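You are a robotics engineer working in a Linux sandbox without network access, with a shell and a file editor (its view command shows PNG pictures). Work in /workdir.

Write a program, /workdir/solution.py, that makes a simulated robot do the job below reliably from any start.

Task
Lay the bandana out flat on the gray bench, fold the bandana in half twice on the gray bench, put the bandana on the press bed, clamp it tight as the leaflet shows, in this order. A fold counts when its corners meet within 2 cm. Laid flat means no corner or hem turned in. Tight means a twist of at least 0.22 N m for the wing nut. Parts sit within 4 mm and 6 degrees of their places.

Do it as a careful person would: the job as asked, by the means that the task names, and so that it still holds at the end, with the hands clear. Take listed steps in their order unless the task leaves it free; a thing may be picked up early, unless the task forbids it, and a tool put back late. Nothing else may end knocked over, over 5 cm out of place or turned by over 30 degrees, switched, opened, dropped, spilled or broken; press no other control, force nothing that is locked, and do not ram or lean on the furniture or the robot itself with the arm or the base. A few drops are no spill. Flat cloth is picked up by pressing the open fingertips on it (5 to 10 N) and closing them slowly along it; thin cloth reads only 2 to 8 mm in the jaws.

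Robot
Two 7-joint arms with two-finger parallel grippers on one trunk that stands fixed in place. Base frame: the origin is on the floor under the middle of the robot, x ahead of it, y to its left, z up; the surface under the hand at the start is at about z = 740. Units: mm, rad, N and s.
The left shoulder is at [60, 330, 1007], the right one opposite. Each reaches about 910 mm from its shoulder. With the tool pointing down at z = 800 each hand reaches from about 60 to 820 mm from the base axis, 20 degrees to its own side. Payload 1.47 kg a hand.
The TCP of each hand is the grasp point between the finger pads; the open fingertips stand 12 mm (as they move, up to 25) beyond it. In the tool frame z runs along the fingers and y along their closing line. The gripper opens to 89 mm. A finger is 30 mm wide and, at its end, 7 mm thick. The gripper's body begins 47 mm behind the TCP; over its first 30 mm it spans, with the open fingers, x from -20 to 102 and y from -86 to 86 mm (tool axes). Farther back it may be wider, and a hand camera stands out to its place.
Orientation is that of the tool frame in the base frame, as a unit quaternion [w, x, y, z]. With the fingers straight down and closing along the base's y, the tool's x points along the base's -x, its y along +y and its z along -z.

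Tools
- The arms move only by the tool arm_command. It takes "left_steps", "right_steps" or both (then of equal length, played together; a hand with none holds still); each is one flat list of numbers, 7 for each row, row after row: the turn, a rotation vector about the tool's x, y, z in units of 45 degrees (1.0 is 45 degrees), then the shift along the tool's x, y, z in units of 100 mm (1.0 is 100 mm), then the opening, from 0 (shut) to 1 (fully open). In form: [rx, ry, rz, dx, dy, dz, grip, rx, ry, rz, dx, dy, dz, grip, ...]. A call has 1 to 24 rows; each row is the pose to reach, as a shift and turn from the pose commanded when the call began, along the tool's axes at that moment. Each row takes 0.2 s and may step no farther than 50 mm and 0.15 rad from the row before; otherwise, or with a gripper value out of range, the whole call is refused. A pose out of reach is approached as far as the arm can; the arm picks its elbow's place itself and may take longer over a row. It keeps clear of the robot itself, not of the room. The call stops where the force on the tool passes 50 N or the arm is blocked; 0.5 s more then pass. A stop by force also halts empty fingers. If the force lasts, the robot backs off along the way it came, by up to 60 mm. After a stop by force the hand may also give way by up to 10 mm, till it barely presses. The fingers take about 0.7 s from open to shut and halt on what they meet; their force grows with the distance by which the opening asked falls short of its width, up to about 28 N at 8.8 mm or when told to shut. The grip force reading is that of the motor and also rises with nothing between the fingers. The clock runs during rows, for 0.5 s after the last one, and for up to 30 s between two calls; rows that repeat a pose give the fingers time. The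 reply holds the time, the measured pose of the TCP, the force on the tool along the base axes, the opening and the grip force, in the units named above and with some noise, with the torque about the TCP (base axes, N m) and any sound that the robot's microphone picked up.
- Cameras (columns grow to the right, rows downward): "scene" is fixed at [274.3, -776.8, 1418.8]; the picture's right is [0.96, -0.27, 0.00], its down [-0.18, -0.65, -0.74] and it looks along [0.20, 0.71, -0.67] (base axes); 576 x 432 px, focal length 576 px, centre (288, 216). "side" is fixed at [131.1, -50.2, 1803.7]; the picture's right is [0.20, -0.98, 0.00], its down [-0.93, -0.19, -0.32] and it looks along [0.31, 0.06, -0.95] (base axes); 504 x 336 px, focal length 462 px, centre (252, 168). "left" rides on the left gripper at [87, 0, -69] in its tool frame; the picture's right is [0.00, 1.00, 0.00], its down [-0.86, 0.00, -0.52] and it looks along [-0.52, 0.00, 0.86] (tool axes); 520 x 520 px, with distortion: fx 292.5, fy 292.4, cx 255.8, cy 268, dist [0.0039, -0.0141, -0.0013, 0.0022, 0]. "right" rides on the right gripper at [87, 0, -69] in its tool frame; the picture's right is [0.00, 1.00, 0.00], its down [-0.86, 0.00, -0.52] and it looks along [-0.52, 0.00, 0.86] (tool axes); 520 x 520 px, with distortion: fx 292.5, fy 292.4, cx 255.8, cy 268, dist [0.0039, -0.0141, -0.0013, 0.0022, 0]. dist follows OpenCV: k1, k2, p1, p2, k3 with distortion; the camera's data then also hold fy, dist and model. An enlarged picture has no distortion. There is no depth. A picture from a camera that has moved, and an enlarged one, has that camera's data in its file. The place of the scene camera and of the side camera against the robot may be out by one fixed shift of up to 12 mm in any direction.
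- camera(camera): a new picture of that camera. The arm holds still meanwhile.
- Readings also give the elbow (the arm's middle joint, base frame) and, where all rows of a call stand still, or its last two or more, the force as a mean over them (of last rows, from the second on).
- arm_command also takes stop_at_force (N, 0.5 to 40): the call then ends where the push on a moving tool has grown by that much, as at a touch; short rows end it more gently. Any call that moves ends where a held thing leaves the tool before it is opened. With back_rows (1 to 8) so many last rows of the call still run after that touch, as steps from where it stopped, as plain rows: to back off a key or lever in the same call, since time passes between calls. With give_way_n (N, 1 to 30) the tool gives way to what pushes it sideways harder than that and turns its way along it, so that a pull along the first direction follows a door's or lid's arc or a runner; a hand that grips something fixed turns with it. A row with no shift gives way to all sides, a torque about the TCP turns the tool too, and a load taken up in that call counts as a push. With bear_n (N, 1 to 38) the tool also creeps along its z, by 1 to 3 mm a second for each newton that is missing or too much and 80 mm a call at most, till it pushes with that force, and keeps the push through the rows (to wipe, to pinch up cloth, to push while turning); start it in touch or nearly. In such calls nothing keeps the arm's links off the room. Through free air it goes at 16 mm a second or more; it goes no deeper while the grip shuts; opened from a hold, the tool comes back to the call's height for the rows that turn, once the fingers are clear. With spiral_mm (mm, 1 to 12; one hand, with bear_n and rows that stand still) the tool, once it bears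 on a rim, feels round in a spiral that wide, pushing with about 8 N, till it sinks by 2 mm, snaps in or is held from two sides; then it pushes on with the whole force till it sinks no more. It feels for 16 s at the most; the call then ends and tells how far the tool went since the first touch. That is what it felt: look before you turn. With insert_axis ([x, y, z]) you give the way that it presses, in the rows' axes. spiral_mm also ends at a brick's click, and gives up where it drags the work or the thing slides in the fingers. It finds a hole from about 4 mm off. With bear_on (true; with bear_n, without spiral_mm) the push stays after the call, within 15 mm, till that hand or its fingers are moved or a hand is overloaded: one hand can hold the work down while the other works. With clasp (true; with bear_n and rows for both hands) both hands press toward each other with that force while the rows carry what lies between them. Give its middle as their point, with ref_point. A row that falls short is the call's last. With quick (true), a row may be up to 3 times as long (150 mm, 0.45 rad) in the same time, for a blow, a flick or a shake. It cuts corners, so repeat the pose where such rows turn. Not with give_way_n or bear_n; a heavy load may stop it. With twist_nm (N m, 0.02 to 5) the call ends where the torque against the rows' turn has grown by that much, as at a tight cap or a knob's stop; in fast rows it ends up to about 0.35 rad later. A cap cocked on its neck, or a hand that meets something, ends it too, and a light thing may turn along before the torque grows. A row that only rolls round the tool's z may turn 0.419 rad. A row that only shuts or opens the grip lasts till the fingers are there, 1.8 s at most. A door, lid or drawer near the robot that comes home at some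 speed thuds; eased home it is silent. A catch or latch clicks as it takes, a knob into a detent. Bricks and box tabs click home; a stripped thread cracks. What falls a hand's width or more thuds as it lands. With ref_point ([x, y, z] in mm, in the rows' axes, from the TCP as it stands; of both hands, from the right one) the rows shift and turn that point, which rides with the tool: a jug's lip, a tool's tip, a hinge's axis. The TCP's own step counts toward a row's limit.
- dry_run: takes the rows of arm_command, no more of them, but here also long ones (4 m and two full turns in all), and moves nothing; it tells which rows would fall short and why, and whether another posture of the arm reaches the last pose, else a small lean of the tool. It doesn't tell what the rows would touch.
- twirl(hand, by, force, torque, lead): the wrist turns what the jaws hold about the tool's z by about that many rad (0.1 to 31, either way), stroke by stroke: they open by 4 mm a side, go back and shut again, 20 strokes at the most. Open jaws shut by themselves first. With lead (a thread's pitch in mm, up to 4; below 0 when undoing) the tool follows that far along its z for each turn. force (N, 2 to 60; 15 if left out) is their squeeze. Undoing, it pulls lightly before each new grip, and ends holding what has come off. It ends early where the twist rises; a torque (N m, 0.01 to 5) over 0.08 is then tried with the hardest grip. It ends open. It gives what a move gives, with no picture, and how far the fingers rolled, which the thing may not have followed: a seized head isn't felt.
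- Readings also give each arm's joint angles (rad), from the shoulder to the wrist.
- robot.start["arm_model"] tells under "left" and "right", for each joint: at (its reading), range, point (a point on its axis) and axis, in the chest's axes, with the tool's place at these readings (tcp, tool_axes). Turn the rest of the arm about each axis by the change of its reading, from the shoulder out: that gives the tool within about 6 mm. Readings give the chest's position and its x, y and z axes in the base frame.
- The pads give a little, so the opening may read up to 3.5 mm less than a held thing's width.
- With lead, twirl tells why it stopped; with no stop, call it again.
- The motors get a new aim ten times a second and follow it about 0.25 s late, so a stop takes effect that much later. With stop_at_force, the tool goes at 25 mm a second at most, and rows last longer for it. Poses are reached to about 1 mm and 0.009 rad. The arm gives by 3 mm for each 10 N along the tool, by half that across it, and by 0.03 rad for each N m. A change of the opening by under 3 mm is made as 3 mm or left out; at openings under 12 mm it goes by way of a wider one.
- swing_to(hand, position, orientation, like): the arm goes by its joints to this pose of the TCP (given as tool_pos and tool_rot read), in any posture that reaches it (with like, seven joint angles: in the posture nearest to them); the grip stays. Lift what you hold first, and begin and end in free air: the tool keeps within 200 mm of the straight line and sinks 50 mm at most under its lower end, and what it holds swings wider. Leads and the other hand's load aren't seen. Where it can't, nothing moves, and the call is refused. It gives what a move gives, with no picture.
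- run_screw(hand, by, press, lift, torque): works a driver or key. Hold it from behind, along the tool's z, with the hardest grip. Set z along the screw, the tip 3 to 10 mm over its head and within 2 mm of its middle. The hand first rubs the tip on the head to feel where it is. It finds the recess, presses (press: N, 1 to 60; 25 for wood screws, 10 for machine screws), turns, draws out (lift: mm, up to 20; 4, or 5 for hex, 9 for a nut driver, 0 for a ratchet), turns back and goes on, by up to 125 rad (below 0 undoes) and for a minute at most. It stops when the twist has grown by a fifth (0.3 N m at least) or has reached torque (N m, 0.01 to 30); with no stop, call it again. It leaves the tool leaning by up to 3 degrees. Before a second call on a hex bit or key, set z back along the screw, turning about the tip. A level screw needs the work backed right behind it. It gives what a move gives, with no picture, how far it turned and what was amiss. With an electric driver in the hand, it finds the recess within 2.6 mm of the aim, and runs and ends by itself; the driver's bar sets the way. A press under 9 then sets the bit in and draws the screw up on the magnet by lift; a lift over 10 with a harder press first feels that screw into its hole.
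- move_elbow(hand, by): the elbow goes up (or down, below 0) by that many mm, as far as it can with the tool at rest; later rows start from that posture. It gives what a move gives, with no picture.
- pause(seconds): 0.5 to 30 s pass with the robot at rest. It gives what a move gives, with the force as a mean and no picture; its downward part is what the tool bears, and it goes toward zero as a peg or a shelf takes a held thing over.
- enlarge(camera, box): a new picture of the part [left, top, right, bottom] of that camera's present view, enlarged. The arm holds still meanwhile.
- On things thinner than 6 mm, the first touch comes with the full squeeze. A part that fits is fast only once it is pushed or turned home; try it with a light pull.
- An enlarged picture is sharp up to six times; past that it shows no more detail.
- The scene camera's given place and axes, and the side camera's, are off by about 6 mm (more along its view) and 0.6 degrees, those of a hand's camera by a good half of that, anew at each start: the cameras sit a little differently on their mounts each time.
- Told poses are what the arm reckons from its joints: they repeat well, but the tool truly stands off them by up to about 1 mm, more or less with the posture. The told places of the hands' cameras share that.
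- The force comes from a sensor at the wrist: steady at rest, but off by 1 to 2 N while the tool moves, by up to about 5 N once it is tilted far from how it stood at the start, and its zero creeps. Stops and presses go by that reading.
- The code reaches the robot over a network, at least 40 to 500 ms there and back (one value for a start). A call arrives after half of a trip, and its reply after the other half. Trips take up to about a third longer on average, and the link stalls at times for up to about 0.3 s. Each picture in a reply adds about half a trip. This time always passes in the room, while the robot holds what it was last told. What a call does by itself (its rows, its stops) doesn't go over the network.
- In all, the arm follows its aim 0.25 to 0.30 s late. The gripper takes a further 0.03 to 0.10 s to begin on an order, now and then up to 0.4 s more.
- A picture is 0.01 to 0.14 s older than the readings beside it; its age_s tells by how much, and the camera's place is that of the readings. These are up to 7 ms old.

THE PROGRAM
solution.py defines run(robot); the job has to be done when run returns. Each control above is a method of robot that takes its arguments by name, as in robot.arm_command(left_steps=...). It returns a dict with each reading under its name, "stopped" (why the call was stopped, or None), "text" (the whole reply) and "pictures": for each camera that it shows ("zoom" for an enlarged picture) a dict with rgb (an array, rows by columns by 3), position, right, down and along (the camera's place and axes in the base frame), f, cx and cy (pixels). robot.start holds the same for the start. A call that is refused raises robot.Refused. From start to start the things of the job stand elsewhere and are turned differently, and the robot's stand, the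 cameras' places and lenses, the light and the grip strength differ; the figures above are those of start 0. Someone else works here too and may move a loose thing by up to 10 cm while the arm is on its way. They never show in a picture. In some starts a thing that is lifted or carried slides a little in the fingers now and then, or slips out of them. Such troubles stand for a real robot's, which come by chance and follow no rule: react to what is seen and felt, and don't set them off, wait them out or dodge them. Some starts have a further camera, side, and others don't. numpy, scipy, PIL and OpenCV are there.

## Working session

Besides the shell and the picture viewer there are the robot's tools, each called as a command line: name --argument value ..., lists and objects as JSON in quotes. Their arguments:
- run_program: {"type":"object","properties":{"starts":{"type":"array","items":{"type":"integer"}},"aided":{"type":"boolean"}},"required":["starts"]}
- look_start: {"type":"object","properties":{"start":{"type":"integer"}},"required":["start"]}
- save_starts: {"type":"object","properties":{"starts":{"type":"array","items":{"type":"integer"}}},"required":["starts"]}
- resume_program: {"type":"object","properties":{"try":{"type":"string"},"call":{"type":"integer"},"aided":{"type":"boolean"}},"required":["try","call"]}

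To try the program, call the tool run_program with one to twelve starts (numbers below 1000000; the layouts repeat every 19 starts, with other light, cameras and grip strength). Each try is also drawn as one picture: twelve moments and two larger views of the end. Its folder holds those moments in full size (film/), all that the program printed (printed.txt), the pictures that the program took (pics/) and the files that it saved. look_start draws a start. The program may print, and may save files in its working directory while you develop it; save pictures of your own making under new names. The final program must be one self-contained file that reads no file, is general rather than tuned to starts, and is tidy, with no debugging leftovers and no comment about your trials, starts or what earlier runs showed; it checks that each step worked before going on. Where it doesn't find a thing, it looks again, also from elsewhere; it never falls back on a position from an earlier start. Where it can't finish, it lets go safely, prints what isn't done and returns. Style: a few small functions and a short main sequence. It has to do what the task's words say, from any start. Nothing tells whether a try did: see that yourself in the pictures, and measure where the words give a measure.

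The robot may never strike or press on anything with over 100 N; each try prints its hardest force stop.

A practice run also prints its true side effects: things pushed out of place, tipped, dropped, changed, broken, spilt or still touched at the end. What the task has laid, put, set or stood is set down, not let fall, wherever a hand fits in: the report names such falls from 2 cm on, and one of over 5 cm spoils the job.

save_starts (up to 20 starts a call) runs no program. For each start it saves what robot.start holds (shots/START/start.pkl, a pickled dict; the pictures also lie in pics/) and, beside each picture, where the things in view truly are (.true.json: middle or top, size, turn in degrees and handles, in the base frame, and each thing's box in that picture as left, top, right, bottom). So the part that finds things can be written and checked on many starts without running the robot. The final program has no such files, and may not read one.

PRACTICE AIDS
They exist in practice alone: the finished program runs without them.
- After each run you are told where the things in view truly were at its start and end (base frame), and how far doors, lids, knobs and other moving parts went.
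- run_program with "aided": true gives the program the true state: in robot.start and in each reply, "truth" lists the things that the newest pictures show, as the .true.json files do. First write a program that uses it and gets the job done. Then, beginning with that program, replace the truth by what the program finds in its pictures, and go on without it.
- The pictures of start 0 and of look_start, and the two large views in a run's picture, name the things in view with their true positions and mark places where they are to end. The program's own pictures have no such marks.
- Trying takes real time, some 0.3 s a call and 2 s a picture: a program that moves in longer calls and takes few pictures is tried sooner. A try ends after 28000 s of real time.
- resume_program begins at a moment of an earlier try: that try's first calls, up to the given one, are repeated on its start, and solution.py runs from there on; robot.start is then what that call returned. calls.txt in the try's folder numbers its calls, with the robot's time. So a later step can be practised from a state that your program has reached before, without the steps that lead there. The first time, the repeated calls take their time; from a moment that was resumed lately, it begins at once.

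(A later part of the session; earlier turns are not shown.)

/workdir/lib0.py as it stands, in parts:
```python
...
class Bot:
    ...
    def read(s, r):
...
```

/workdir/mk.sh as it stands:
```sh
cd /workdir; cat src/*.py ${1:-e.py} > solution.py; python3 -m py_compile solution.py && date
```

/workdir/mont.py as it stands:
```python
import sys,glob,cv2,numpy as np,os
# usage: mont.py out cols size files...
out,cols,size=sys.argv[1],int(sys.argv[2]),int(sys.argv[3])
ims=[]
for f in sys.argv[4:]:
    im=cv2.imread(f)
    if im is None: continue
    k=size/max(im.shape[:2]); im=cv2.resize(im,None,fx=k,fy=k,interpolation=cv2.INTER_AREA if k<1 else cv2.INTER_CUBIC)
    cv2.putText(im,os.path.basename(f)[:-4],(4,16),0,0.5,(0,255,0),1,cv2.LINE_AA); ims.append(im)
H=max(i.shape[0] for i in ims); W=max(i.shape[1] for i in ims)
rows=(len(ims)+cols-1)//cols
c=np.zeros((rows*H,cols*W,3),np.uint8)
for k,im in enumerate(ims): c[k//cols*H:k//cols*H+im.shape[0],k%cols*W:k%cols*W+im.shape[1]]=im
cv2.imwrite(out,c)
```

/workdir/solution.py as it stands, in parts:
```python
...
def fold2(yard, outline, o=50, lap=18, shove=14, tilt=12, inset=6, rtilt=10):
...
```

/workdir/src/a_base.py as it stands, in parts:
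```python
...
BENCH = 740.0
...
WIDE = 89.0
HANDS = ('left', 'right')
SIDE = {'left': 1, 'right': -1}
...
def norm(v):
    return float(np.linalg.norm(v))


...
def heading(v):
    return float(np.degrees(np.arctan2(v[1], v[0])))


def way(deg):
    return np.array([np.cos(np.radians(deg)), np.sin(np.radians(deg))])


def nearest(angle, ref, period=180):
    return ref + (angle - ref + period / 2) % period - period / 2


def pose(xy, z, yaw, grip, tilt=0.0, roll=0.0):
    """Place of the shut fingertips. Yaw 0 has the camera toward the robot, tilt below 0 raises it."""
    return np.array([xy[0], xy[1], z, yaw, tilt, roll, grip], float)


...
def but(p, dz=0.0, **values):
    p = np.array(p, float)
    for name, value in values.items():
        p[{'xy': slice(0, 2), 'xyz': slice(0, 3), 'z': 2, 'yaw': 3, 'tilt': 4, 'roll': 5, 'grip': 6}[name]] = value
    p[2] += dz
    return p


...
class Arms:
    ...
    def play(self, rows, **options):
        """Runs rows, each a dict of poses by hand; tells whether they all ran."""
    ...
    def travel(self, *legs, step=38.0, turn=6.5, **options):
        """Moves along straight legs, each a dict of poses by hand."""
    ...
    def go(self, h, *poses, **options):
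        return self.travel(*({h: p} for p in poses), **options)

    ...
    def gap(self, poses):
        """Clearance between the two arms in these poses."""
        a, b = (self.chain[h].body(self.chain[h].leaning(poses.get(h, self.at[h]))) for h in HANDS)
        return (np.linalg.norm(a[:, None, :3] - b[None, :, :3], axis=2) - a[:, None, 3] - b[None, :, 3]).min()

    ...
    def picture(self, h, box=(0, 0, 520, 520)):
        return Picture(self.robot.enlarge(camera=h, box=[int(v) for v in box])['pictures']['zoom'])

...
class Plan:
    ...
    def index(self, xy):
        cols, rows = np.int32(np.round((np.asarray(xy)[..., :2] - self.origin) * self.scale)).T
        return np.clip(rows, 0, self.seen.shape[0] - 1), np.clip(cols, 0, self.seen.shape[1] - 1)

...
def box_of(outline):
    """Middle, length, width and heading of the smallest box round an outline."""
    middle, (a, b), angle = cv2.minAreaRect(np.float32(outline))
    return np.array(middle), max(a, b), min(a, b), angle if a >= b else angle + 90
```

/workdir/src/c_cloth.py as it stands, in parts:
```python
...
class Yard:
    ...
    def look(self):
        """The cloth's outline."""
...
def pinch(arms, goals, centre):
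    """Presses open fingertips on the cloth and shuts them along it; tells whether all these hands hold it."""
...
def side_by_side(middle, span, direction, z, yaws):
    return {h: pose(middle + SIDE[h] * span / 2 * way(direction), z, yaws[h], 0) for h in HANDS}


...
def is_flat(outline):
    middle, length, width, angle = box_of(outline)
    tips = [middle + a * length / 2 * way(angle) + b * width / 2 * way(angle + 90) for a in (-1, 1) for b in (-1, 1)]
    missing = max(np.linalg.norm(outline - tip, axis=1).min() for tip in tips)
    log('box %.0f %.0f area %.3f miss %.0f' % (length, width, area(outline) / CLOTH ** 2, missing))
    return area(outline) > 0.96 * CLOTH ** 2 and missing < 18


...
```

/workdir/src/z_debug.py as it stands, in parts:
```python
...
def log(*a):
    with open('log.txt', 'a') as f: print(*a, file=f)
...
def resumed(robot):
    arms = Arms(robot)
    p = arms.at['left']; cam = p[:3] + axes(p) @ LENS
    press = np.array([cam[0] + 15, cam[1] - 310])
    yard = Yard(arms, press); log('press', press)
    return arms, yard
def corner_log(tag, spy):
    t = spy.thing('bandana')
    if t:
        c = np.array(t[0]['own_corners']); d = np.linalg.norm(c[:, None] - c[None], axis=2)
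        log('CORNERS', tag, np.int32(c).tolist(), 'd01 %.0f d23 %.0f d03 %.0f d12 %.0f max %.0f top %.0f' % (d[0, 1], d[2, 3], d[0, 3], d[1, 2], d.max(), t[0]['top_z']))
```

View /workdir/v/a.png

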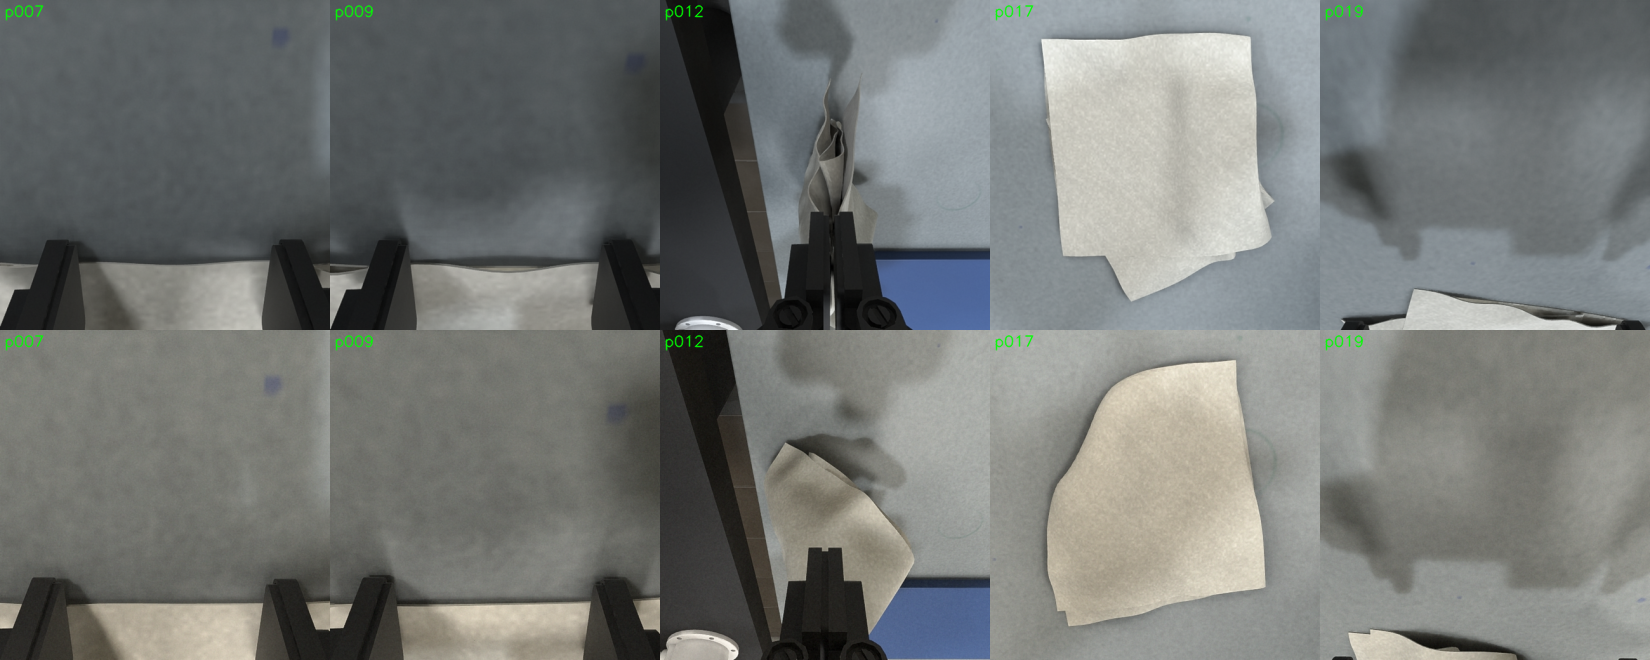

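```bash
cd /workdir
cat > e.py <<'E'
def frame(outline):
    middle, length, width, angle = box_of(outline); along = way(nearest(angle, 0)); out = np.array([-along[1], along[0]])
    side = (outline[abs((outline - middle) @ along) < 35] - middle) @ out
    ends = (outline[abs((outline - middle) @ out) < 55] - middle) @ along
    middle = middle + along * (np.median(ends[ends > 0]) + np.median(ends[ends < 0])) / 2
    return middle + out * np.median(side[side > 0]), middle + out * np.median(side[side < 0]), along, out
def fold2_edge(yard, outline, o=40, off=0):
    arms = yard.arms
    hem, spine, along, out = frame(outline)
    g = {'left': pose(hem + out * (5 - o / 2) + off * along, BENCH, nearest(heading(along), 180), o, 0, 4.5),
         'right': pose(spine + out * 12, BENCH, nearest(heading(out), -270), 48, 4)}
    arms.travel({h: but(p, z=BENCH + 110) for h, p in g.items()}, {h: but(p, z=BENCH + 18) for h, p in g.items()})
    arms.travel({h: but(p, z=BENCH + 1) for h, p in g.items()}, stop_at_force=8)
    a = {h: but(g[h], z=arms.at[h][2]) for h in HANDS}
    arms.play([{'right': a['right'], 'left': but(a['left'], grip=o * k, xy=a['left'][:2] - out * (1 - k) * o / 2)} for k in np.r_[1, np.linspace(1, 0, 9), 0]], bear_n=5)
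    log('edge', arms.width); arms.picture('left', (106, 100, 406, 400))
    a = {h: arms.at[h].copy() for h in HANDS}
    arms.play([{'left': but(a['left'], grip=0), 'right': but(a['right'], grip=48 * k)} for k in np.linspace(1, 0, 7)], bear_n=5)
    log('RESULT', arms.width, arms.gap({}))
    span = norm(arms.at['left'][:2] - arms.at['right'][:2])
    def at(x, z, lean, grip=0.0):
        poses = side_by_side(yard.middle - [x, 0], span, 90, BENCH + z, {'left': 180, 'right': -270})
        return {'left': but(poses['left'], grip=grip, tilt=-lean * 1.6, roll=8), 'right': but(poses['right'], grip=grip, tilt=4, roll=-lean)}
    arms.travel({h: but(arms.at[h], z=BENCH + 190, grip=0) for h in HANDS}, at(-130, 185, 0), step=25)
    log('held', arms.width); arms.picture('left', (106, 60, 406, 360)); arms.picture('right', (106, 100, 406, 400)); corner_log('hang', arms.robot)
    arms.travel(at(-130, 170, 10), at(-130, 155, 20), at(-110, 138, 25), at(-15, 50, 25), at(40, 22, 25), at(60, 16, 25), step=28)
    arms.travel(at(60, 16, 25, 24), at(60, 16, 25, 24), at(60, 16, 25, 24), at(90, 65, 25, 24), at(90, 130, 0, 24), step=28)
def fold2_cone(yard, outline):
    arms = yard.arms
    hem, spine, along, out = frame(outline)
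    g = pose(spine + out * 16, BENCH, nearest(heading(out), -270), 56)
    view = pose(hem + out * 70, BENCH + 150, nearest(heading(out), 270), WIDE, 10)
    arms.travel({'left': view}); pinch(arms, {'right': g}, hem)
    for z in (60, 100, 140):
        arms.go('right', but(arms.at['right'], z=BENCH + z, grip=0), step=15); arms.picture('left', (106, 20, 406, 320)); corner_log('z%d' % z, arms.robot)
    arms.go('left', pose(hem + out * 20 + along * 100, BENCH + 190, 200, WIDE, 25)); arms.picture('left')
def job(robot):
    arms, yard = resumed(robot)
    outline = yard.look(); corner_log('before', robot)
    if MODE == 'cone': return fold2_cone(yard, outline)
    fold2_edge(yard, outline)
    outline = yard.look(); corner_log('after', robot); is_flat(outline)
    middle = box_of(outline)[0]
    arms.go('left', pose(middle + [0, 90], BENCH + 60, 260, WIDE, 20)); arms.picture('left', (76, 0, 436, 360))
MODE = 'edge'
E
./mk.sh
```

```text
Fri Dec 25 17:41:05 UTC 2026
```

resume_program --try "011_start16" --call 100 --aided true

```text
start 16: the program ran to its end; ended at 344 s after 18 calls; force stops 0; side effects: none; picture: runs/020_start16/film.png
truly, at the start (base frame, mm): bandana middle [492.0, 99.0, 761.0], its own corners [[387.0, 153.0, 741.0], [484.0, 126.0, 741.0], [546.0, -10.0, 745.0], [455.0, 128.0, 765.0]], 19% lying open; gray bench top [618.0, 90.0, 740.0], turned -90.0 degrees; press bed top [433.0, -235.0, 756.0], turned -90.0 degrees; diamond resist plate middle [445.0, 413.0, 770.0], turned -85.0 degrees; pressure puck middle [326.0, 342.0, 757.0], turned -85.0 degrees; clamp bar middle [433.0, 548.0, 762.0], turned -85.0 degrees; stop collar middle [354.0, 475.0, 757.0], turned -85.0 degrees; steel washer middle [535.0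, 361.0, 757.0], turned -85.0 degrees; stop collar middle [524.0, 490.0, 757.0], turned -85.0 degrees; steel washer middle [595.0, 366.0, 757.0], turned -85.0 degrees; wing nut middle [253.0, 373.0, 750.0], turned 104.0 degrees; wing nut middle [696.0, 446.0, 748.0], turned 151.0 degrees; press parts board middle [442.0, 448.0, 750.0], turned -85.0 degrees; shibori press middle [433.0, -235.0, 782.0], turned -90.0 degrees; press leaflet middle [737.0, -10.0, 873.0], turned -92.0 degrees
truly, at the end (base frame, mm): bandana middle [441.0, 75.0, 753.0], its own corners [[539.0, 113.0, 741.0], [493.0, 153.0, 741.0], [457.0, 136.0, 742.0], [552.0, 107.0, 760.0]], 26% lying open; gray bench top [618.0, 90.0, 740.0], turned -90.0 degrees; press bed top [433.0, -235.0, 756.0], turned -90.0 degrees; diamond resist plate middle [445.0, 413.0, 770.0], turned -85.0 degrees; pressure puck middle [326.0, 342.0, 757.0], turned -85.0 degrees; clamp bar middle [433.0, 548.0, 762.0], turned -85.0 degrees; stop collar middle [354.0, 475.0, 757.0], turned -85.0 degrees; steel washer middle [535.0, 361.0, 757.0], turned -85.0 degrees; stop collar middle [524.0, 490.0, 757.0], turned -85.0 degrees; steel washer middle [595.0, 366.0, 757.0], turned -85.0 degrees; wing nut middle [253.0, 373.0, 750.0], turned 104.0 degrees; wing nut middle [696.0, 446.0, 748.0], turned 151.0 degrees; shibori press middle [433.0, -235.0, 782.0], turned -90.0 degrees; press parts board middle [442.0, 448.0, 750.0], turned -85.0 degrees; press leaflet middle [737.0, -10.0, 873.0], turned -92.0 degrees
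```

```bash
cd /workdir; sed -i "s/^MODE = .*/MODE = 'cone'/" e.py; ./mk.sh
```

```text
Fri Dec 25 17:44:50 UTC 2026
```

resume_program --try "011_start16" --call 100 --aided true

```text
start 16: the program ran to its end; ended at 335 s after 15 calls; force stops 0; side effects: bandana is still touched; picture: runs/021_start16/film.png
truly, at the start (base frame, mm): bandana middle [492.0, 99.0, 761.0], its own corners [[387.0, 153.0, 741.0], [484.0, 126.0, 741.0], [546.0, -10.0, 745.0], [455.0, 128.0, 765.0]], 19% lying open; gray bench top [618.0, 90.0, 740.0], turned -90.0 degrees; press bed top [433.0, -235.0, 756.0], turned -90.0 degrees; diamond resist plate middle [445.0, 413.0, 770.0], turned -85.0 degrees; pressure puck middle [326.0, 342.0, 757.0], turned -85.0 degrees; clamp bar middle [433.0, 548.0, 762.0], turned -85.0 degrees; stop collar middle [354.0, 475.0, 757.0], turned -85.0 degrees; steel washer middle [535.0, 361.0, 757.0], turned -85.0 degrees; stop collar middle [524.0, 490.0, 757.0], turned -85.0 degrees; steel washer middle [595.0, 366.0, 757.0], turned -85.0 degrees; wing nut middle [253.0, 373.0, 750.0], turned 104.0 degrees; wing nut middle [696.0, 446.0, 748.0], turned 151.0 degrees; press parts board middle [442.0, 448.0, 750.0], turned -85.0 degrees; shibori press middle [433.0, -235.0, 782.0], turned -90.0 degrees; press leaflet middle [737.0, -10.0, 873.0], turned -92.0 degrees
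truly, at the end (base frame, mm): bandana middle [427.0, 41.0, 794.0], its own corners [[325.0, 75.0, 743.0], [333.0, 77.0, 745.0], [509.0, 90.0, 742.0], [509.0, 91.0, 741.0]], 22% lying open; gray bench top [618.0, 90.0, 740.0], turned -90.0 degrees; press bed top [433.0, -235.0, 756.0], turned -90.0 degrees; diamond resist plate middle [445.0, 413.0, 770.0], turned -85.0 degrees; pressure puck middle [326.0, 342.0, 757.0], turned -85.0 degrees; clamp bar middle [433.0, 548.0, 762.0], turned -85.0 degrees; stop collar middle [354.0, 475.0, 757.0], turned -85.0 degrees; steel washer middle [535.0, 361.0, 757.0], turned -85.0 degrees; stop collar middle [524.0, 490.0, 757.0], turned -85.0 degrees; steel washer middle [595.0, 366.0, 757.0], turned -85.0 degrees; wing nut middle [253.0, 373.0, 750.0], turned 104.0 degrees; wing nut middle [696.0, 446.0, 748.0], turned 151.0 degrees; shibori press middle [433.0, -235.0, 782.0], turned -90.0 degrees; press leaflet middle [737.0, -10.0, 873.0], turned -92.0 degrees; press parts board middle [442.0, 448.0, 750.0], turned -85.0 degrees
```

```bash
cd /workdir; grep -hE "edge|RESULT|held|CORN|Error|Trouble|stopped|PINCH" runs/020*/log.txt runs/021*/log.txt | cut -c1-190; python3 mont.py v/a.png 5 330 $(ls runs/020*/p0*.png | sed -n '3,5p;7,8p') $(ls runs/021*/p0*.png | sed -n '3,6p')
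```

```text
CORNERS before [[257, 153, 743], [261, 155, 743], [595, 152, 743], [589, 154, 742]] d01 4 d23 6 d03 332 d12 334 max 338 top 748
edge {'left': 2.0, 'right': 48.1}
RESULT {'left': 2.0, 'right': 4.3} 25.1450567630078
held {'left': 2.0, 'right': 2.9}
CORNERS hang [[593, 91, 741], [543, 155, 782], [592, 173, 820], [612, 70, 741]] d01 91 d23 131 d03 28 d12 65 max 131 top 939
CORNERS after [[539, 113, 741], [493, 153, 741], [457, 136, 742], [552, 107, 760]] d01 61 d23 101 d03 24 d12 40 max 101 top 782
CORNERS before [[257, 153, 743], [261, 155, 743], [595, 152, 743], [589, 154, 742]] d01 4 d23 6 d03 332 d12 334 max 338 top 748
PINCH 0 [(56, 2.0)]
CORNERS z60 [[268, 121, 743], [274, 122, 744], [579, 130, 744], [575, 132, 744]] d01 6 d23 4 d03 307 d12 305 max 311 top 813
CORNERS z100 [[293, 96, 744], [300, 97, 744], [547, 112, 744], [544, 114, 743]] d01 7 d23 4 d03 252 d12 247 max 255 top 857
CORNERS z140 [[325, 75, 743], [333, 77, 745], [510, 90, 742], [509, 91, 741]] d01 8 d23 2 d03 185 d12 178 max 186 top 896
```

View /workdir/v/a.png

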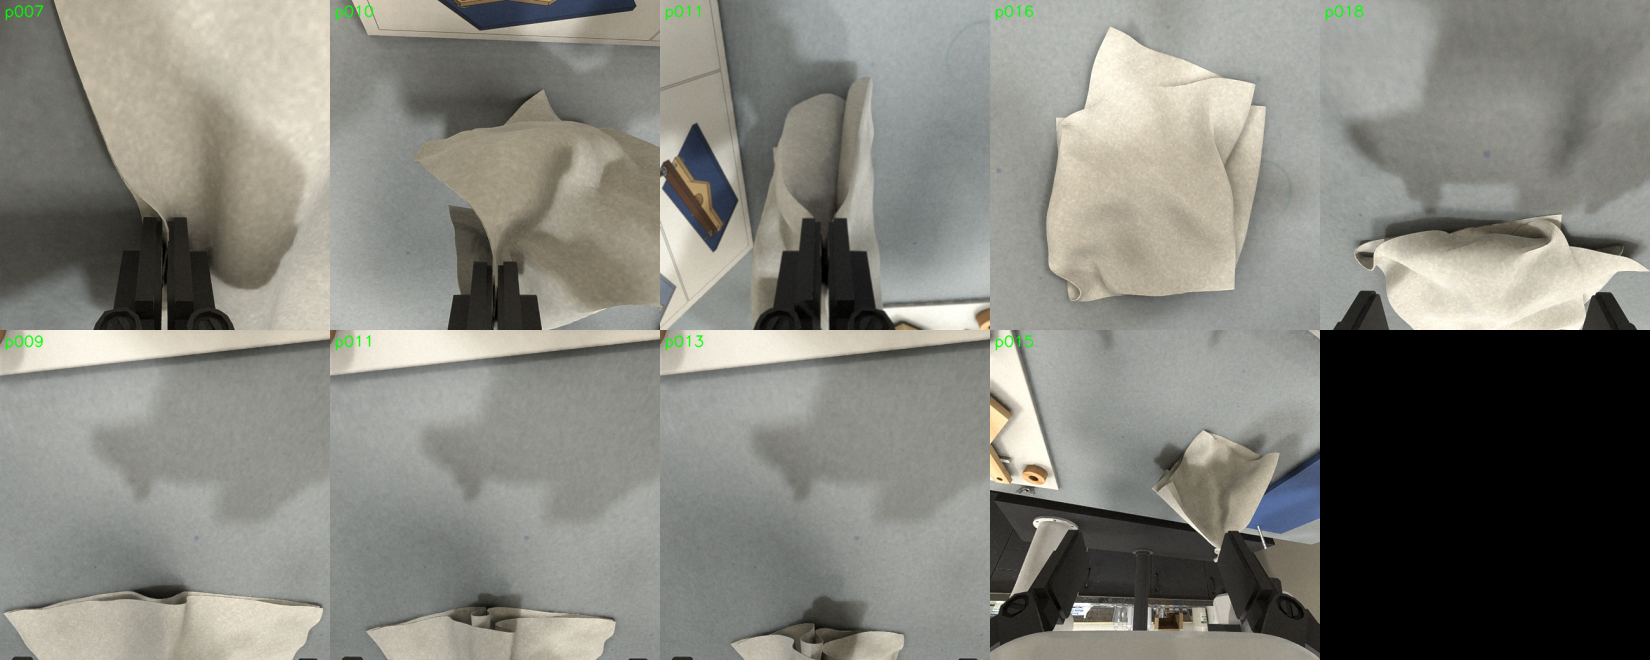

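```bash
cd /workdir; python3 - <<'E'
s=open('e.py').read()
s=s[:s.index('def fold2_edge')]+'''def fold2(yard, outline, lift=70, o=76, hover=5, inset=24):
    arms = yard.arms
    hem, spine, along, out = frame(outline)
    g = pose(spine + out * 16, BENCH, nearest(heading(out), -270), 52)
    l = pose(hem - out * inset, BENCH + hover, nearest(heading(out), 270), o)
    arms.travel({'left': but(l, xy=hem + out * 60, dz=150)}); pinch(arms, {'right': g}, hem)
    arms.go('right', but(arms.at['right'], z=BENCH + lift, grip=0), step=15)
    arms.go('left', but(l, dz=60), but(l, dz=-4), step=20)
    arms.picture('left', (106, 100, 406, 400)); corner_log('cone', arms.robot)
    rise = lambda w: np.interp(w, [0, 24, 44, 60, 76, 89], [0, 0.5, 2.5, 5, 9, 13])
    arms.play([{'left': but(l, grip=w, dz=-rise(w))} for w in np.r_[np.linspace(o, 0, 9), 0]])
    log('RESULT', arms.width, arms.gap({})); arms.picture('left', (106, 100, 406, 400)); corner_log('shut', arms.robot)
    span = norm(hem - spine) - 16 - inset + 8
    def at(x, z, lean, grip=0.0):
        poses = side_by_side(yard.middle + [x, 0], span, 90, BENCH + z, {h: 270 * SIDE[h] for h in HANDS})
        return {h: but(poses[h], grip=grip, roll=lean * np.sign(way(poses[h][3] - 90)[0])) for h in HANDS}
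    arms.travel({h: but(arms.at[h], z=BENCH + 100, grip=0) for h in HANDS}, at(-40, 190, 0), at(-150, 185, 0), step=25)
    log('held', arms.width); arms.picture('left', (106, 100, 406, 400)); corner_log('hang', arms.robot)
    arms.travel(at(-150, 160, 10), at(-150, 140, 20), at(-130, 123, 25), at(-45, 45, 25), at(20, 18, 25), at(50, 10, 25), step=28)
    arms.travel(at(50, 10, 25, 24), at(50, 10, 25, 24), at(50, 10, 25, 24), at(90, 65, 25, 24), at(90, 130, 0, 24), step=28)
def job(robot):
    arms, yard = resumed(robot)
    outline = yard.look(); corner_log('before', robot)
    fold2(yard, outline)
    outline = yard.look(); corner_log('after', robot); is_flat(outline)
    middle = box_of(outline)[0]
    arms.go('left', pose(middle + [0, 40], BENCH + 60, 270, WIDE, 20)); arms.picture('left', (76, 0, 436, 360))
'''
open('e.py','w').write(s)
E
./mk.sh
```

```text
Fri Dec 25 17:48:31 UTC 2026
```

resume_program --try "011_start16" --call 100 --aided true

```text
start 16: the program ran to its end; ended at 365 s after 21 calls; force stops 0; side effects: none; picture: runs/022_start16/film.png
truly, at the start (base frame, mm): bandana middle [492.0, 99.0, 761.0], its own corners [[387.0, 153.0, 741.0], [484.0, 126.0, 741.0], [546.0, -10.0, 745.0], [455.0, 128.0, 765.0]], 19% lying open; gray bench top [618.0, 90.0, 740.0], turned -90.0 degrees; press bed top [433.0, -235.0, 756.0], turned -90.0 degrees; diamond resist plate middle [445.0, 413.0, 770.0], turned -85.0 degrees; pressure puck middle [326.0, 342.0, 757.0], turned -85.0 degrees; clamp bar middle [433.0, 548.0, 762.0], turned -85.0 degrees; stop collar middle [354.0, 475.0, 757.0], turned -85.0 degrees; steel washer middle [535.0, 361.0, 757.0], turned -85.0 degrees; stop collar middle [524.0, 490.0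, 757.0], turned -85.0 degrees; steel washer middle [595.0, 366.0, 757.0], turned -85.0 degrees; wing nut middle [253.0, 373.0, 750.0], turned 104.0 degrees; wing nut middle [696.0, 446.0, 748.0], turned 151.0 degrees; press parts board middle [442.0, 448.0, 750.0], turned -85.0 degrees; shibori press middle [433.0, -235.0, 782.0], turned -90.0 degrees; press leaflet middle [737.0, -10.0, 873.0], turned -92.0 degrees
truly, at the end (base frame, mm): bandana middle [428.0, 82.0, 749.0], its own corners [[347.0, 164.0, 744.0], [369.0, 166.0, 746.0], [367.0, 155.0, 741.0], [365.0, 145.0, 741.0]], 25% lying open; gray bench top [618.0, 90.0, 740.0], turned -90.0 degrees; press bed top [433.0, -235.0, 756.0], turned -90.0 degrees; diamond resist plate middle [445.0, 413.0, 770.0], turned -85.0 degrees; pressure puck middle [326.0, 342.0, 757.0], turned -85.0 degrees; clamp bar middle [433.0, 548.0, 762.0], turned -85.0 degrees; stop collar middle [354.0, 475.0, 757.0], turned -85.0 degrees; steel washer middle [535.0, 361.0, 757.0], turned -85.0 degrees; stop collar middle [524.0, 490.0, 757.0], turned -85.0 degrees; steel washer middle [595.0, 366.0, 757.0], turned -85.0 degrees; wing nut middle [253.0, 373.0, 750.0], turned 104.0 degrees; wing nut middle [696.0, 446.0, 748.0], turned 151.0 degrees; shibori press middle [433.0, -235.0, 782.0], turned -90.0 degrees; press leaflet middle [737.0, -10.0, 873.0], turned -92.0 degrees; press parts board middle [442.0, 448.0, 750.0], turned -85.0 degrees
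```

resume_program --try "011_start5" --call 66 --aided true

```text
start 5: the program ran to its end; ended at 240 s after 21 calls; force stops 0; side effects: none; picture: runs/023_start5/film.png
truly, at the start (base frame, mm): bandana middle [513.0, 151.0, 763.0], its own corners [[399.0, 208.0, 751.0], [509.0, 167.0, 741.0], [604.0, 75.0, 741.0], [489.0, 162.0, 788.0]], 19% lying open; gray bench top [618.0, 140.0, 740.0], turned -90.0 degrees; press bed top [433.0, -185.0, 756.0], turned -90.0 degrees; diamond resist plate middle [439.0, 441.0, 770.0], turned -88.0 degrees; pressure puck middle [316.0, 377.0, 757.0], turned -88.0 degrees; clamp bar middle [434.0, 576.0, 762.0], turned -88.0 degrees; stop collar middle [351.0, 508.0, 757.0], turned -88.0 degrees; steel washer middle [526.0, 384.0, 757.0], turned -88.0 degrees; stop collar middle [521.0, 514.0, 757.0], turned -88.0 degrees; steel washer middle [586.0, 386.0, 757.0], turned -88.0 degrees; wing nut middle [245.0, 367.0, 748.0], turned 103.0 degrees; wing nut middle [635.0, 418.0, 750.0], turned -99.0 degrees; press parts board middle [437.0, 476.0, 750.0], turned -88.0 degrees; shibori press middle [433.0, -185.0, 782.0], turned -90.0 degrees; press leaflet middle [768.0, 194.0, 873.0], turned -86.0 degrees
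truly, at the end (base frame, mm): bandana middle [439.0, 137.0, 746.0], its own corners [[386.0, 217.0, 741.0], [384.0, 207.0, 741.0], [372.0, 227.0, 741.0], [392.0, 228.0, 741.0]], 25% lying open; gray bench top [618.0, 140.0, 740.0], turned -90.0 degrees; press bed top [433.0, -185.0, 756.0], turned -90.0 degrees; diamond resist plate middle [439.0, 441.0, 770.0], turned -88.0 degrees; pressure puck middle [316.0, 377.0, 757.0], turned -88.0 degrees; clamp bar middle [434.0, 576.0, 762.0], turned -88.0 degrees; stop collar middle [351.0, 508.0, 757.0], turned -88.0 degrees; steel washer middle [526.0, 384.0, 757.0], turned -88.0 degrees; stop collar middle [521.0, 514.0, 757.0], turned -88.0 degrees; steel washer middle [586.0, 386.0, 757.0], turned -88.0 degrees; wing nut middle [245.0, 367.0, 748.0], turned 103.0 degrees; wing nut middle [635.0, 418.0, 750.0], turned -99.0 degrees; shibori press middle [433.0, -185.0, 782.0], turned -90.0 degrees; press parts board middle [437.0, 476.0, 750.0], turned -88.0 degrees; press leaflet middle [768.0, 194.0, 873.0], turned -85.0 degrees
```

```bash
cd /workdir; grep -hE "edge|RESULT|held|CORN|Error|Trouble|stopped|PINCH" runs/022*/log.txt runs/023*/log.txt | cut -c1-190; python3 mont.py v/a.png 5 330 $(ls runs/022*/p0*.png | sed -n '3,5p;7,8p') $(ls runs/023*/p0*.png | sed -n '3,5p;7,8p')
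```

```text
CORNERS before [[257, 153, 743], [261, 155, 743], [595, 152, 743], [589, 154, 742]] d01 4 d23 6 d03 332 d12 334 max 338 top 748
PINCH 0 [(52, 2.0)]
CORNERS cone [[271, 114, 744], [278, 115, 745], [575, 127, 744], [573, 129, 744]] d01 7 d23 3 d03 302 d12 297 max 304 top 822
RESULT {'left': 4.0, 'right': 2.0} 16.426711245845553
CORNERS shut [[296, 132, 744], [312, 134, 746], [557, 134, 744], [556, 136, 744]] d01 16 d23 2 d03 260 d12 245 max 261 top 822
held {'left': 3.6, 'right': 2.0}
CORNERS hang [[276, 168, 793], [273, 165, 815], [315, 153, 809], [312, 156, 797]] d01 22 d23 13 d03 38 d12 44 max 45 top 963
CORNERS after [[347, 164, 744], [369, 166, 746], [367, 155, 741], [365, 145, 741]] d01 22 d23 10 d03 26 d12 12 max 26 top 770
CORNERS before [[597, 203, 754], [583, 191, 749], [260, 202, 741], [263, 206, 741]] d01 19 d23 5 d03 334 d12 323 max 337 top 754
PINCH 0 [(52, 2.7)]
CORNERS cone [[563, 182, 752], [549, 169, 748], [288, 172, 741], [290, 177, 741]] d01 20 d23 5 d03 273 d12 261 max 275 top 824
RESULT {'left': 3.2, 'right': 2.7} 15.801012812491848
CORNERS shut [[542, 192, 751], [529, 178, 747], [318, 189, 741], [332, 194, 741]] d01 20 d23 15 d03 210 d12 211 max 224 top 824
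held {'left': 3.2, 'right': 2.7}
CORNERS hang [[293, 211, 814], [291, 210, 820], [267, 213, 810], [260, 212, 828]] d01 6 d23 19 d03 36 d12 26 max 36 top 974
CORNERS after [[386, 217, 741], [384, 207, 741], [372, 227, 741], [392, 228, 741]] d01 10 d23 20 d03 13 d12 23 max 23 top 761
```

View /workdir/v/a.png

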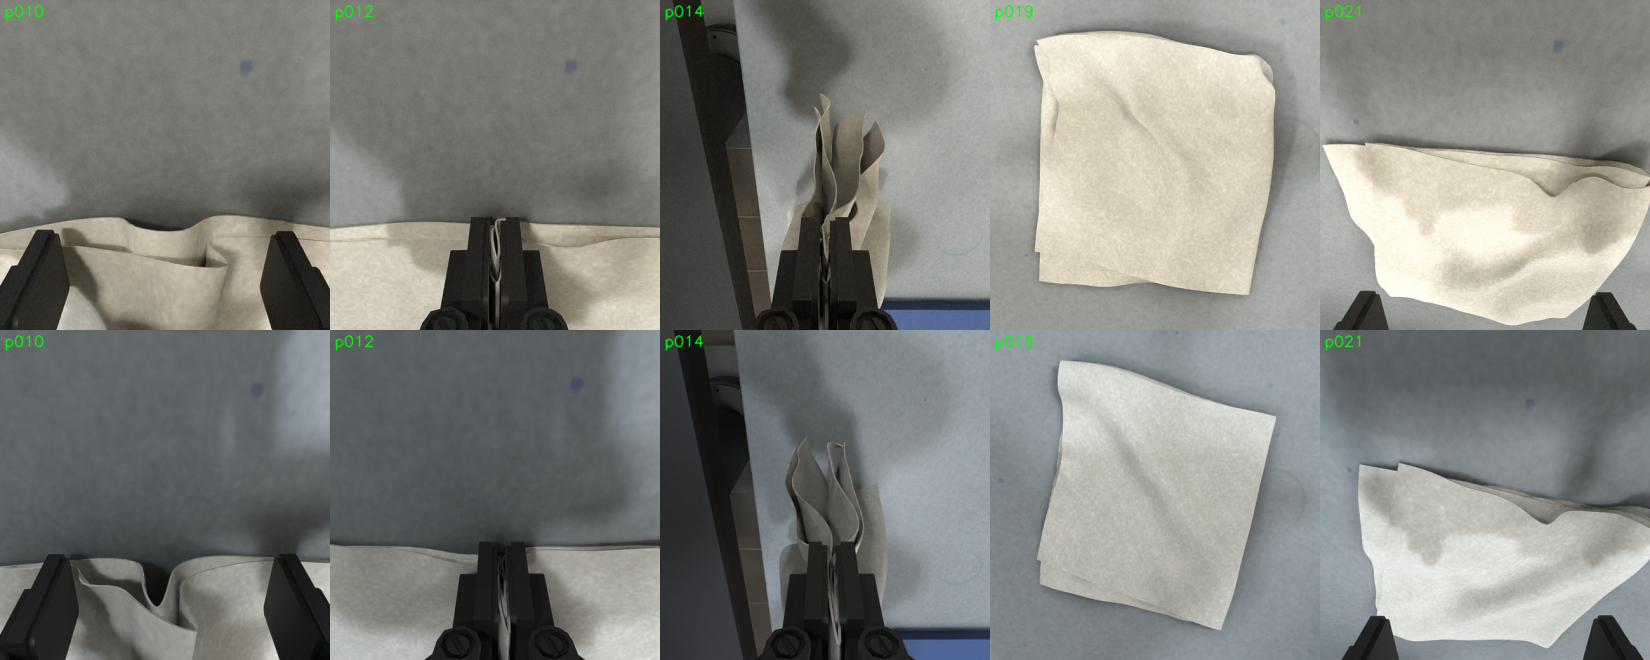

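```bash
cd /workdir
python3 - <<'E'
s=open('e.py').read()
a=s.index("    arms.travel({'left': but(l, xy=hem + out * 60"); b=s.index("    log('RESULT'")
s=s[:a]+'''    rise = lambda w: np.interp(w, [0, 24, 44, 60, 76, 89], [0, 0.5, 2.5, 5, 9, 13])
    arms.travel({'left': but(l, xy=hem + out * 60, dz=150)}); pinch(arms, {'right': g}, hem)
    arms.go('left', but(l, dz=60), but(l, dz=-rise(o)), step=20)
    r = but(arms.at['right'], grip=0)
    arms.play([{'left': but(l, grip=w, dz=-rise(w), xy=l[:2] - out * 12 * k), 'right': but(r, dz=k * lift)} for k, w in zip(np.linspace(0, 1, 10), np.linspace(o, mid, 10))])
    arms.picture('left', (106, 100, 406, 400)); corner_log('cone', arms.robot)
    arms.play([{'left': but(l, grip=w, dz=-rise(w), xy=l[:2] - out * 12)} for w in np.r_[np.linspace(mid, 0, 6), 0]])
'''+s[b:]
s=s.replace("lift=70, o=76, hover=5, inset=24","lift=70, o=64, mid=40, hover=5, inset=12").replace("- 16 - inset + 8","- 16 - inset - 2")
open('e.py','w').write(s)
E
./mk.sh
```

```text
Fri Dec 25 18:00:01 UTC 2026
```

resume_program --try "011_start16" --call 100 --aided true

```text
start 16: the program ran to its end; ended at 369 s after 21 calls; force stops 0; side effects: none; picture: runs/024_start16/film.png
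truly, at the start (base frame, mm): bandana middle [492.0, 99.0, 761.0], its own corners [[387.0, 153.0, 741.0], [484.0, 126.0, 741.0], [546.0, -10.0, 745.0], [455.0, 128.0, 765.0]], 19% lying open; gray bench top [618.0, 90.0, 740.0], turned -90.0 degrees; press bed top [433.0, -235.0, 756.0], turned -90.0 degrees; diamond resist plate middle [445.0, 413.0, 770.0], turned -85.0 degrees; pressure puck middle [326.0, 342.0, 757.0], turned -85.0 degrees; clamp bar middle [433.0, 548.0, 762.0], turned -85.0 degrees; stop collar middle [354.0, 475.0, 757.0], turned -85.0 degrees; steel washer middle [535.0, 361.0, 757.0], turned -85.0 degrees; stop collar middle [524.0, 490.0, 757.0], turned -85.0 degrees; steel washer middle [595.0, 366.0, 757.0], turned -85.0 degrees; wing nut middle [253.0, 373.0, 750.0], turned 104.0 degrees; wing nut middle [696.0, 446.0, 748.0], turned 151.0 degrees; press parts board middle [442.0, 448.0, 750.0], turned -85.0 degrees; shibori press middle [433.0, -235.0, 782.0], turned -90.0 degrees; press leaflet middle [737.0, -10.0, 873.0], turned -92.0 degrees
truly, at the end (base frame, mm): bandana middle [395.0, 43.0, 750.0], its own corners [[280.0, 48.0, 741.0], [336.0, 155.0, 741.0], [352.0, 166.0, 741.0], [366.0, 17.0, 741.0]], 32% lying open; gray bench top [618.0, 90.0, 740.0], turned -90.0 degrees; press bed top [433.0, -235.0, 756.0], turned -90.0 degrees; diamond resist plate middle [445.0, 413.0, 770.0], turned -85.0 degrees; pressure puck middle [326.0, 342.0, 757.0], turned -85.0 degrees; clamp bar middle [433.0, 548.0, 762.0], turned -85.0 degrees; stop collar middle [354.0, 475.0, 757.0], turned -85.0 degrees; steel washer middle [535.0, 361.0, 757.0], turned -85.0 degrees; stop collar middle [524.0, 490.0, 757.0], turned -85.0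 degrees; steel washer middle [595.0, 366.0, 757.0], turned -85.0 degrees; wing nut middle [253.0, 373.0, 750.0], turned 104.0 degrees; wing nut middle [696.0, 446.0, 748.0], turned 151.0 degrees; shibori press middle [433.0, -235.0, 782.0], turned -90.0 degrees; press leaflet middle [737.0, -10.0, 873.0], turned -92.0 degrees; press parts board middle [442.0, 448.0, 750.0], turned -85.0 degrees
```

resume_program --try "011_start5" --call 66 --aided true

```text
start 5: the program ran to its end; ended at 255 s after 21 calls; force stops 0; side effects: none; picture: runs/025_start5/film.png
truly, at the start (base frame, mm): bandana middle [513.0, 151.0, 763.0], its own corners [[399.0, 208.0, 751.0], [509.0, 167.0, 741.0], [604.0, 75.0, 741.0], [489.0, 162.0, 788.0]], 19% lying open; gray bench top [618.0, 140.0, 740.0], turned -90.0 degrees; press bed top [433.0, -185.0, 756.0], turned -90.0 degrees; diamond resist plate middle [439.0, 441.0, 770.0], turned -88.0 degrees; pressure puck middle [316.0, 377.0, 757.0], turned -88.0 degrees; clamp bar middle [434.0, 576.0, 762.0], turned -88.0 degrees; stop collar middle [351.0, 508.0, 757.0], turned -88.0 degrees; steel washer middle [526.0, 384.0, 757.0], turned -88.0 degrees; stop collar middle [521.0, 514.0, 757.0], turned -88.0 degrees; steel washer middle [586.0, 386.0, 757.0], turned -88.0 degrees; wing nut middle [245.0, 367.0, 748.0], turned 103.0 degrees; wing nut middle [635.0, 418.0, 750.0], turned -99.0 degrees; press parts board middle [437.0, 476.0, 750.0], turned -88.0 degrees; shibori press middle [433.0, -185.0, 782.0], turned -90.0 degrees; press leaflet middle [768.0, 194.0, 873.0], turned -86.0 degrees
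truly, at the end (base frame, mm): bandana middle [424.0, 136.0, 743.0], its own corners [[357.0, 220.0, 741.0], [366.0, 204.0, 741.0], [352.0, 223.0, 741.0], [360.0, 224.0, 743.0]], 26% lying open; gray bench top [618.0, 140.0, 740.0], turned -90.0 degrees; press bed top [433.0, -185.0, 756.0], turned -90.0 degrees; diamond resist plate middle [439.0, 441.0, 770.0], turned -88.0 degrees; pressure puck middle [316.0, 377.0, 757.0], turned -88.0 degrees; clamp bar middle [434.0, 576.0, 762.0], turned -88.0 degrees; stop collar middle [351.0, 508.0, 757.0], turned -88.0 degrees; steel washer middle [526.0, 384.0, 757.0], turned -88.0 degrees; stop collar middle [521.0, 514.0, 757.0], turned -88.0 degrees; steel washer middle [586.0, 386.0, 757.0], turned -88.0 degrees; wing nut middle [245.0, 367.0, 748.0], turned 103.0 degrees; wing nut middle [635.0, 418.0, 750.0], turned -99.0 degrees; shibori press middle [433.0, -185.0, 782.0], turned -90.0 degrees; press parts board middle [437.0, 476.0, 750.0], turned -88.0 degrees; press leaflet middle [768.0, 194.0, 873.0], turned -85.0 degrees
```

```bash
cd /workdir; grep -hE "edge|RESULT|held|CORN|Error|Trouble|stopped|PINCH" runs/024*/log.txt runs/025*/log.txt | cut -c1-190; python3 mont.py v/a.png 5 330 $(ls runs/024*/p0*.png | sed -n '3,5p;7,8p') $(ls runs/025*/p0*.png | sed -n '3,5p;7,8p')
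```

```text
CORNERS before [[257, 153, 743], [261, 155, 743], [595, 152, 743], [589, 154, 742]] d01 4 d23 6 d03 332 d12 334 max 338 top 748
PINCH 0 [(52, 2.0)]
CORNERS cone [[270, 111, 743], [275, 111, 744], [578, 118, 744], [575, 123, 744]] d01 5 d23 6 d03 305 d12 303 max 308 top 823
RESULT {'left': 11.5, 'right': 2.0} 18.00788141664711
CORNERS shut [[273, 112, 744], [285, 115, 746], [566, 124, 742], [564, 127, 742]] d01 13 d23 4 d03 291 d12 281 max 293 top 823
held {'left': 11.5, 'right': 2.0}
CORNERS hang [[266, 71, 741], [292, 144, 780], [288, 169, 794], [332, 25, 746]] d01 87 d23 158 d03 81 d12 29 max 158 top 948
CORNERS after [[280, 48, 741], [336, 155, 741], [352, 166, 741], [366, 17, 741]] d01 121 d23 150 d03 91 d12 19 max 150 top 775
CORNERS before [[597, 203, 754], [583, 191, 749], [260, 202, 741], [263, 206, 741]] d01 19 d23 5 d03 334 d12 323 max 337 top 754
PINCH 0 [(52, 2.7)]
CORNERS cone [[579, 177, 753], [563, 166, 748], [278, 164, 741], [279, 168, 741]] d01 20 d23 4 d03 300 d12 285 max 302 top 823
RESULT {'left': 3.5, 'right': 2.7} 15.511106867544783
CORNERS shut [[563, 183, 753], [548, 171, 748], [297, 174, 741], [299, 178, 741]] d01 20 d23 4 d03 264 d12 251 max 266 top 823
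held {'left': 3.5, 'right': 2.7}
CORNERS hang [[302, 213, 793], [297, 203, 799], [293, 215, 794], [285, 221, 802]] d01 13 d23 13 d03 21 d12 14 max 22 top 957
CORNERS after [[357, 220, 741], [366, 204, 741], [352, 223, 741], [360, 224, 743]] d01 18 d23 8 d03 5 d12 24 max 24 top 755
```

View /workdir/v/a.png

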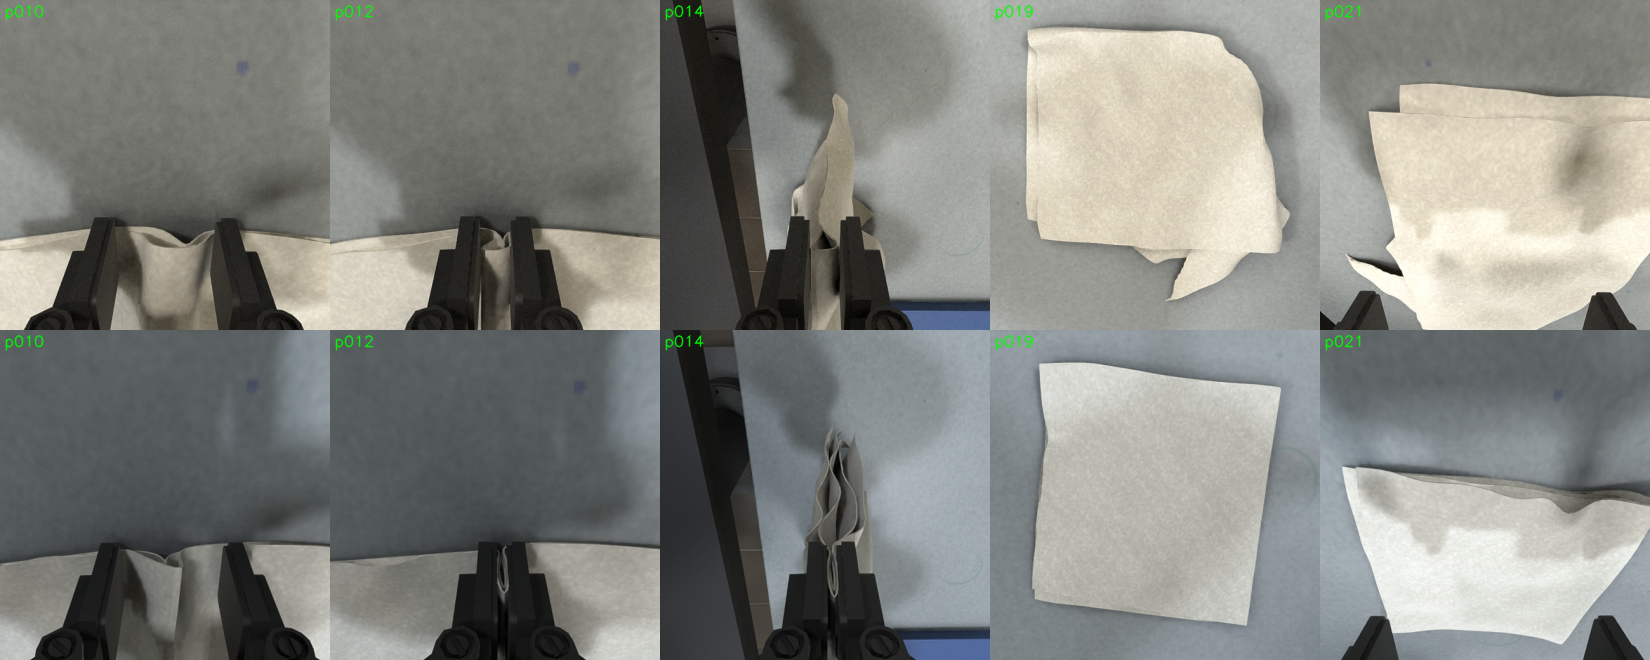

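```bash
cd /workdir
python3 mont.py v/a.png 8 215 $(ls runs/011_start0/c*.png | head -8) $(ls runs/011_start11/c*.png | head -8) $(ls runs/011_start7/c*.png | head -9 | tail -8) $(ls runs/011_start16/c*.png | head -8) $(ls runs/011_start13/c*.png | head -8)
```

```text
(no output)
```

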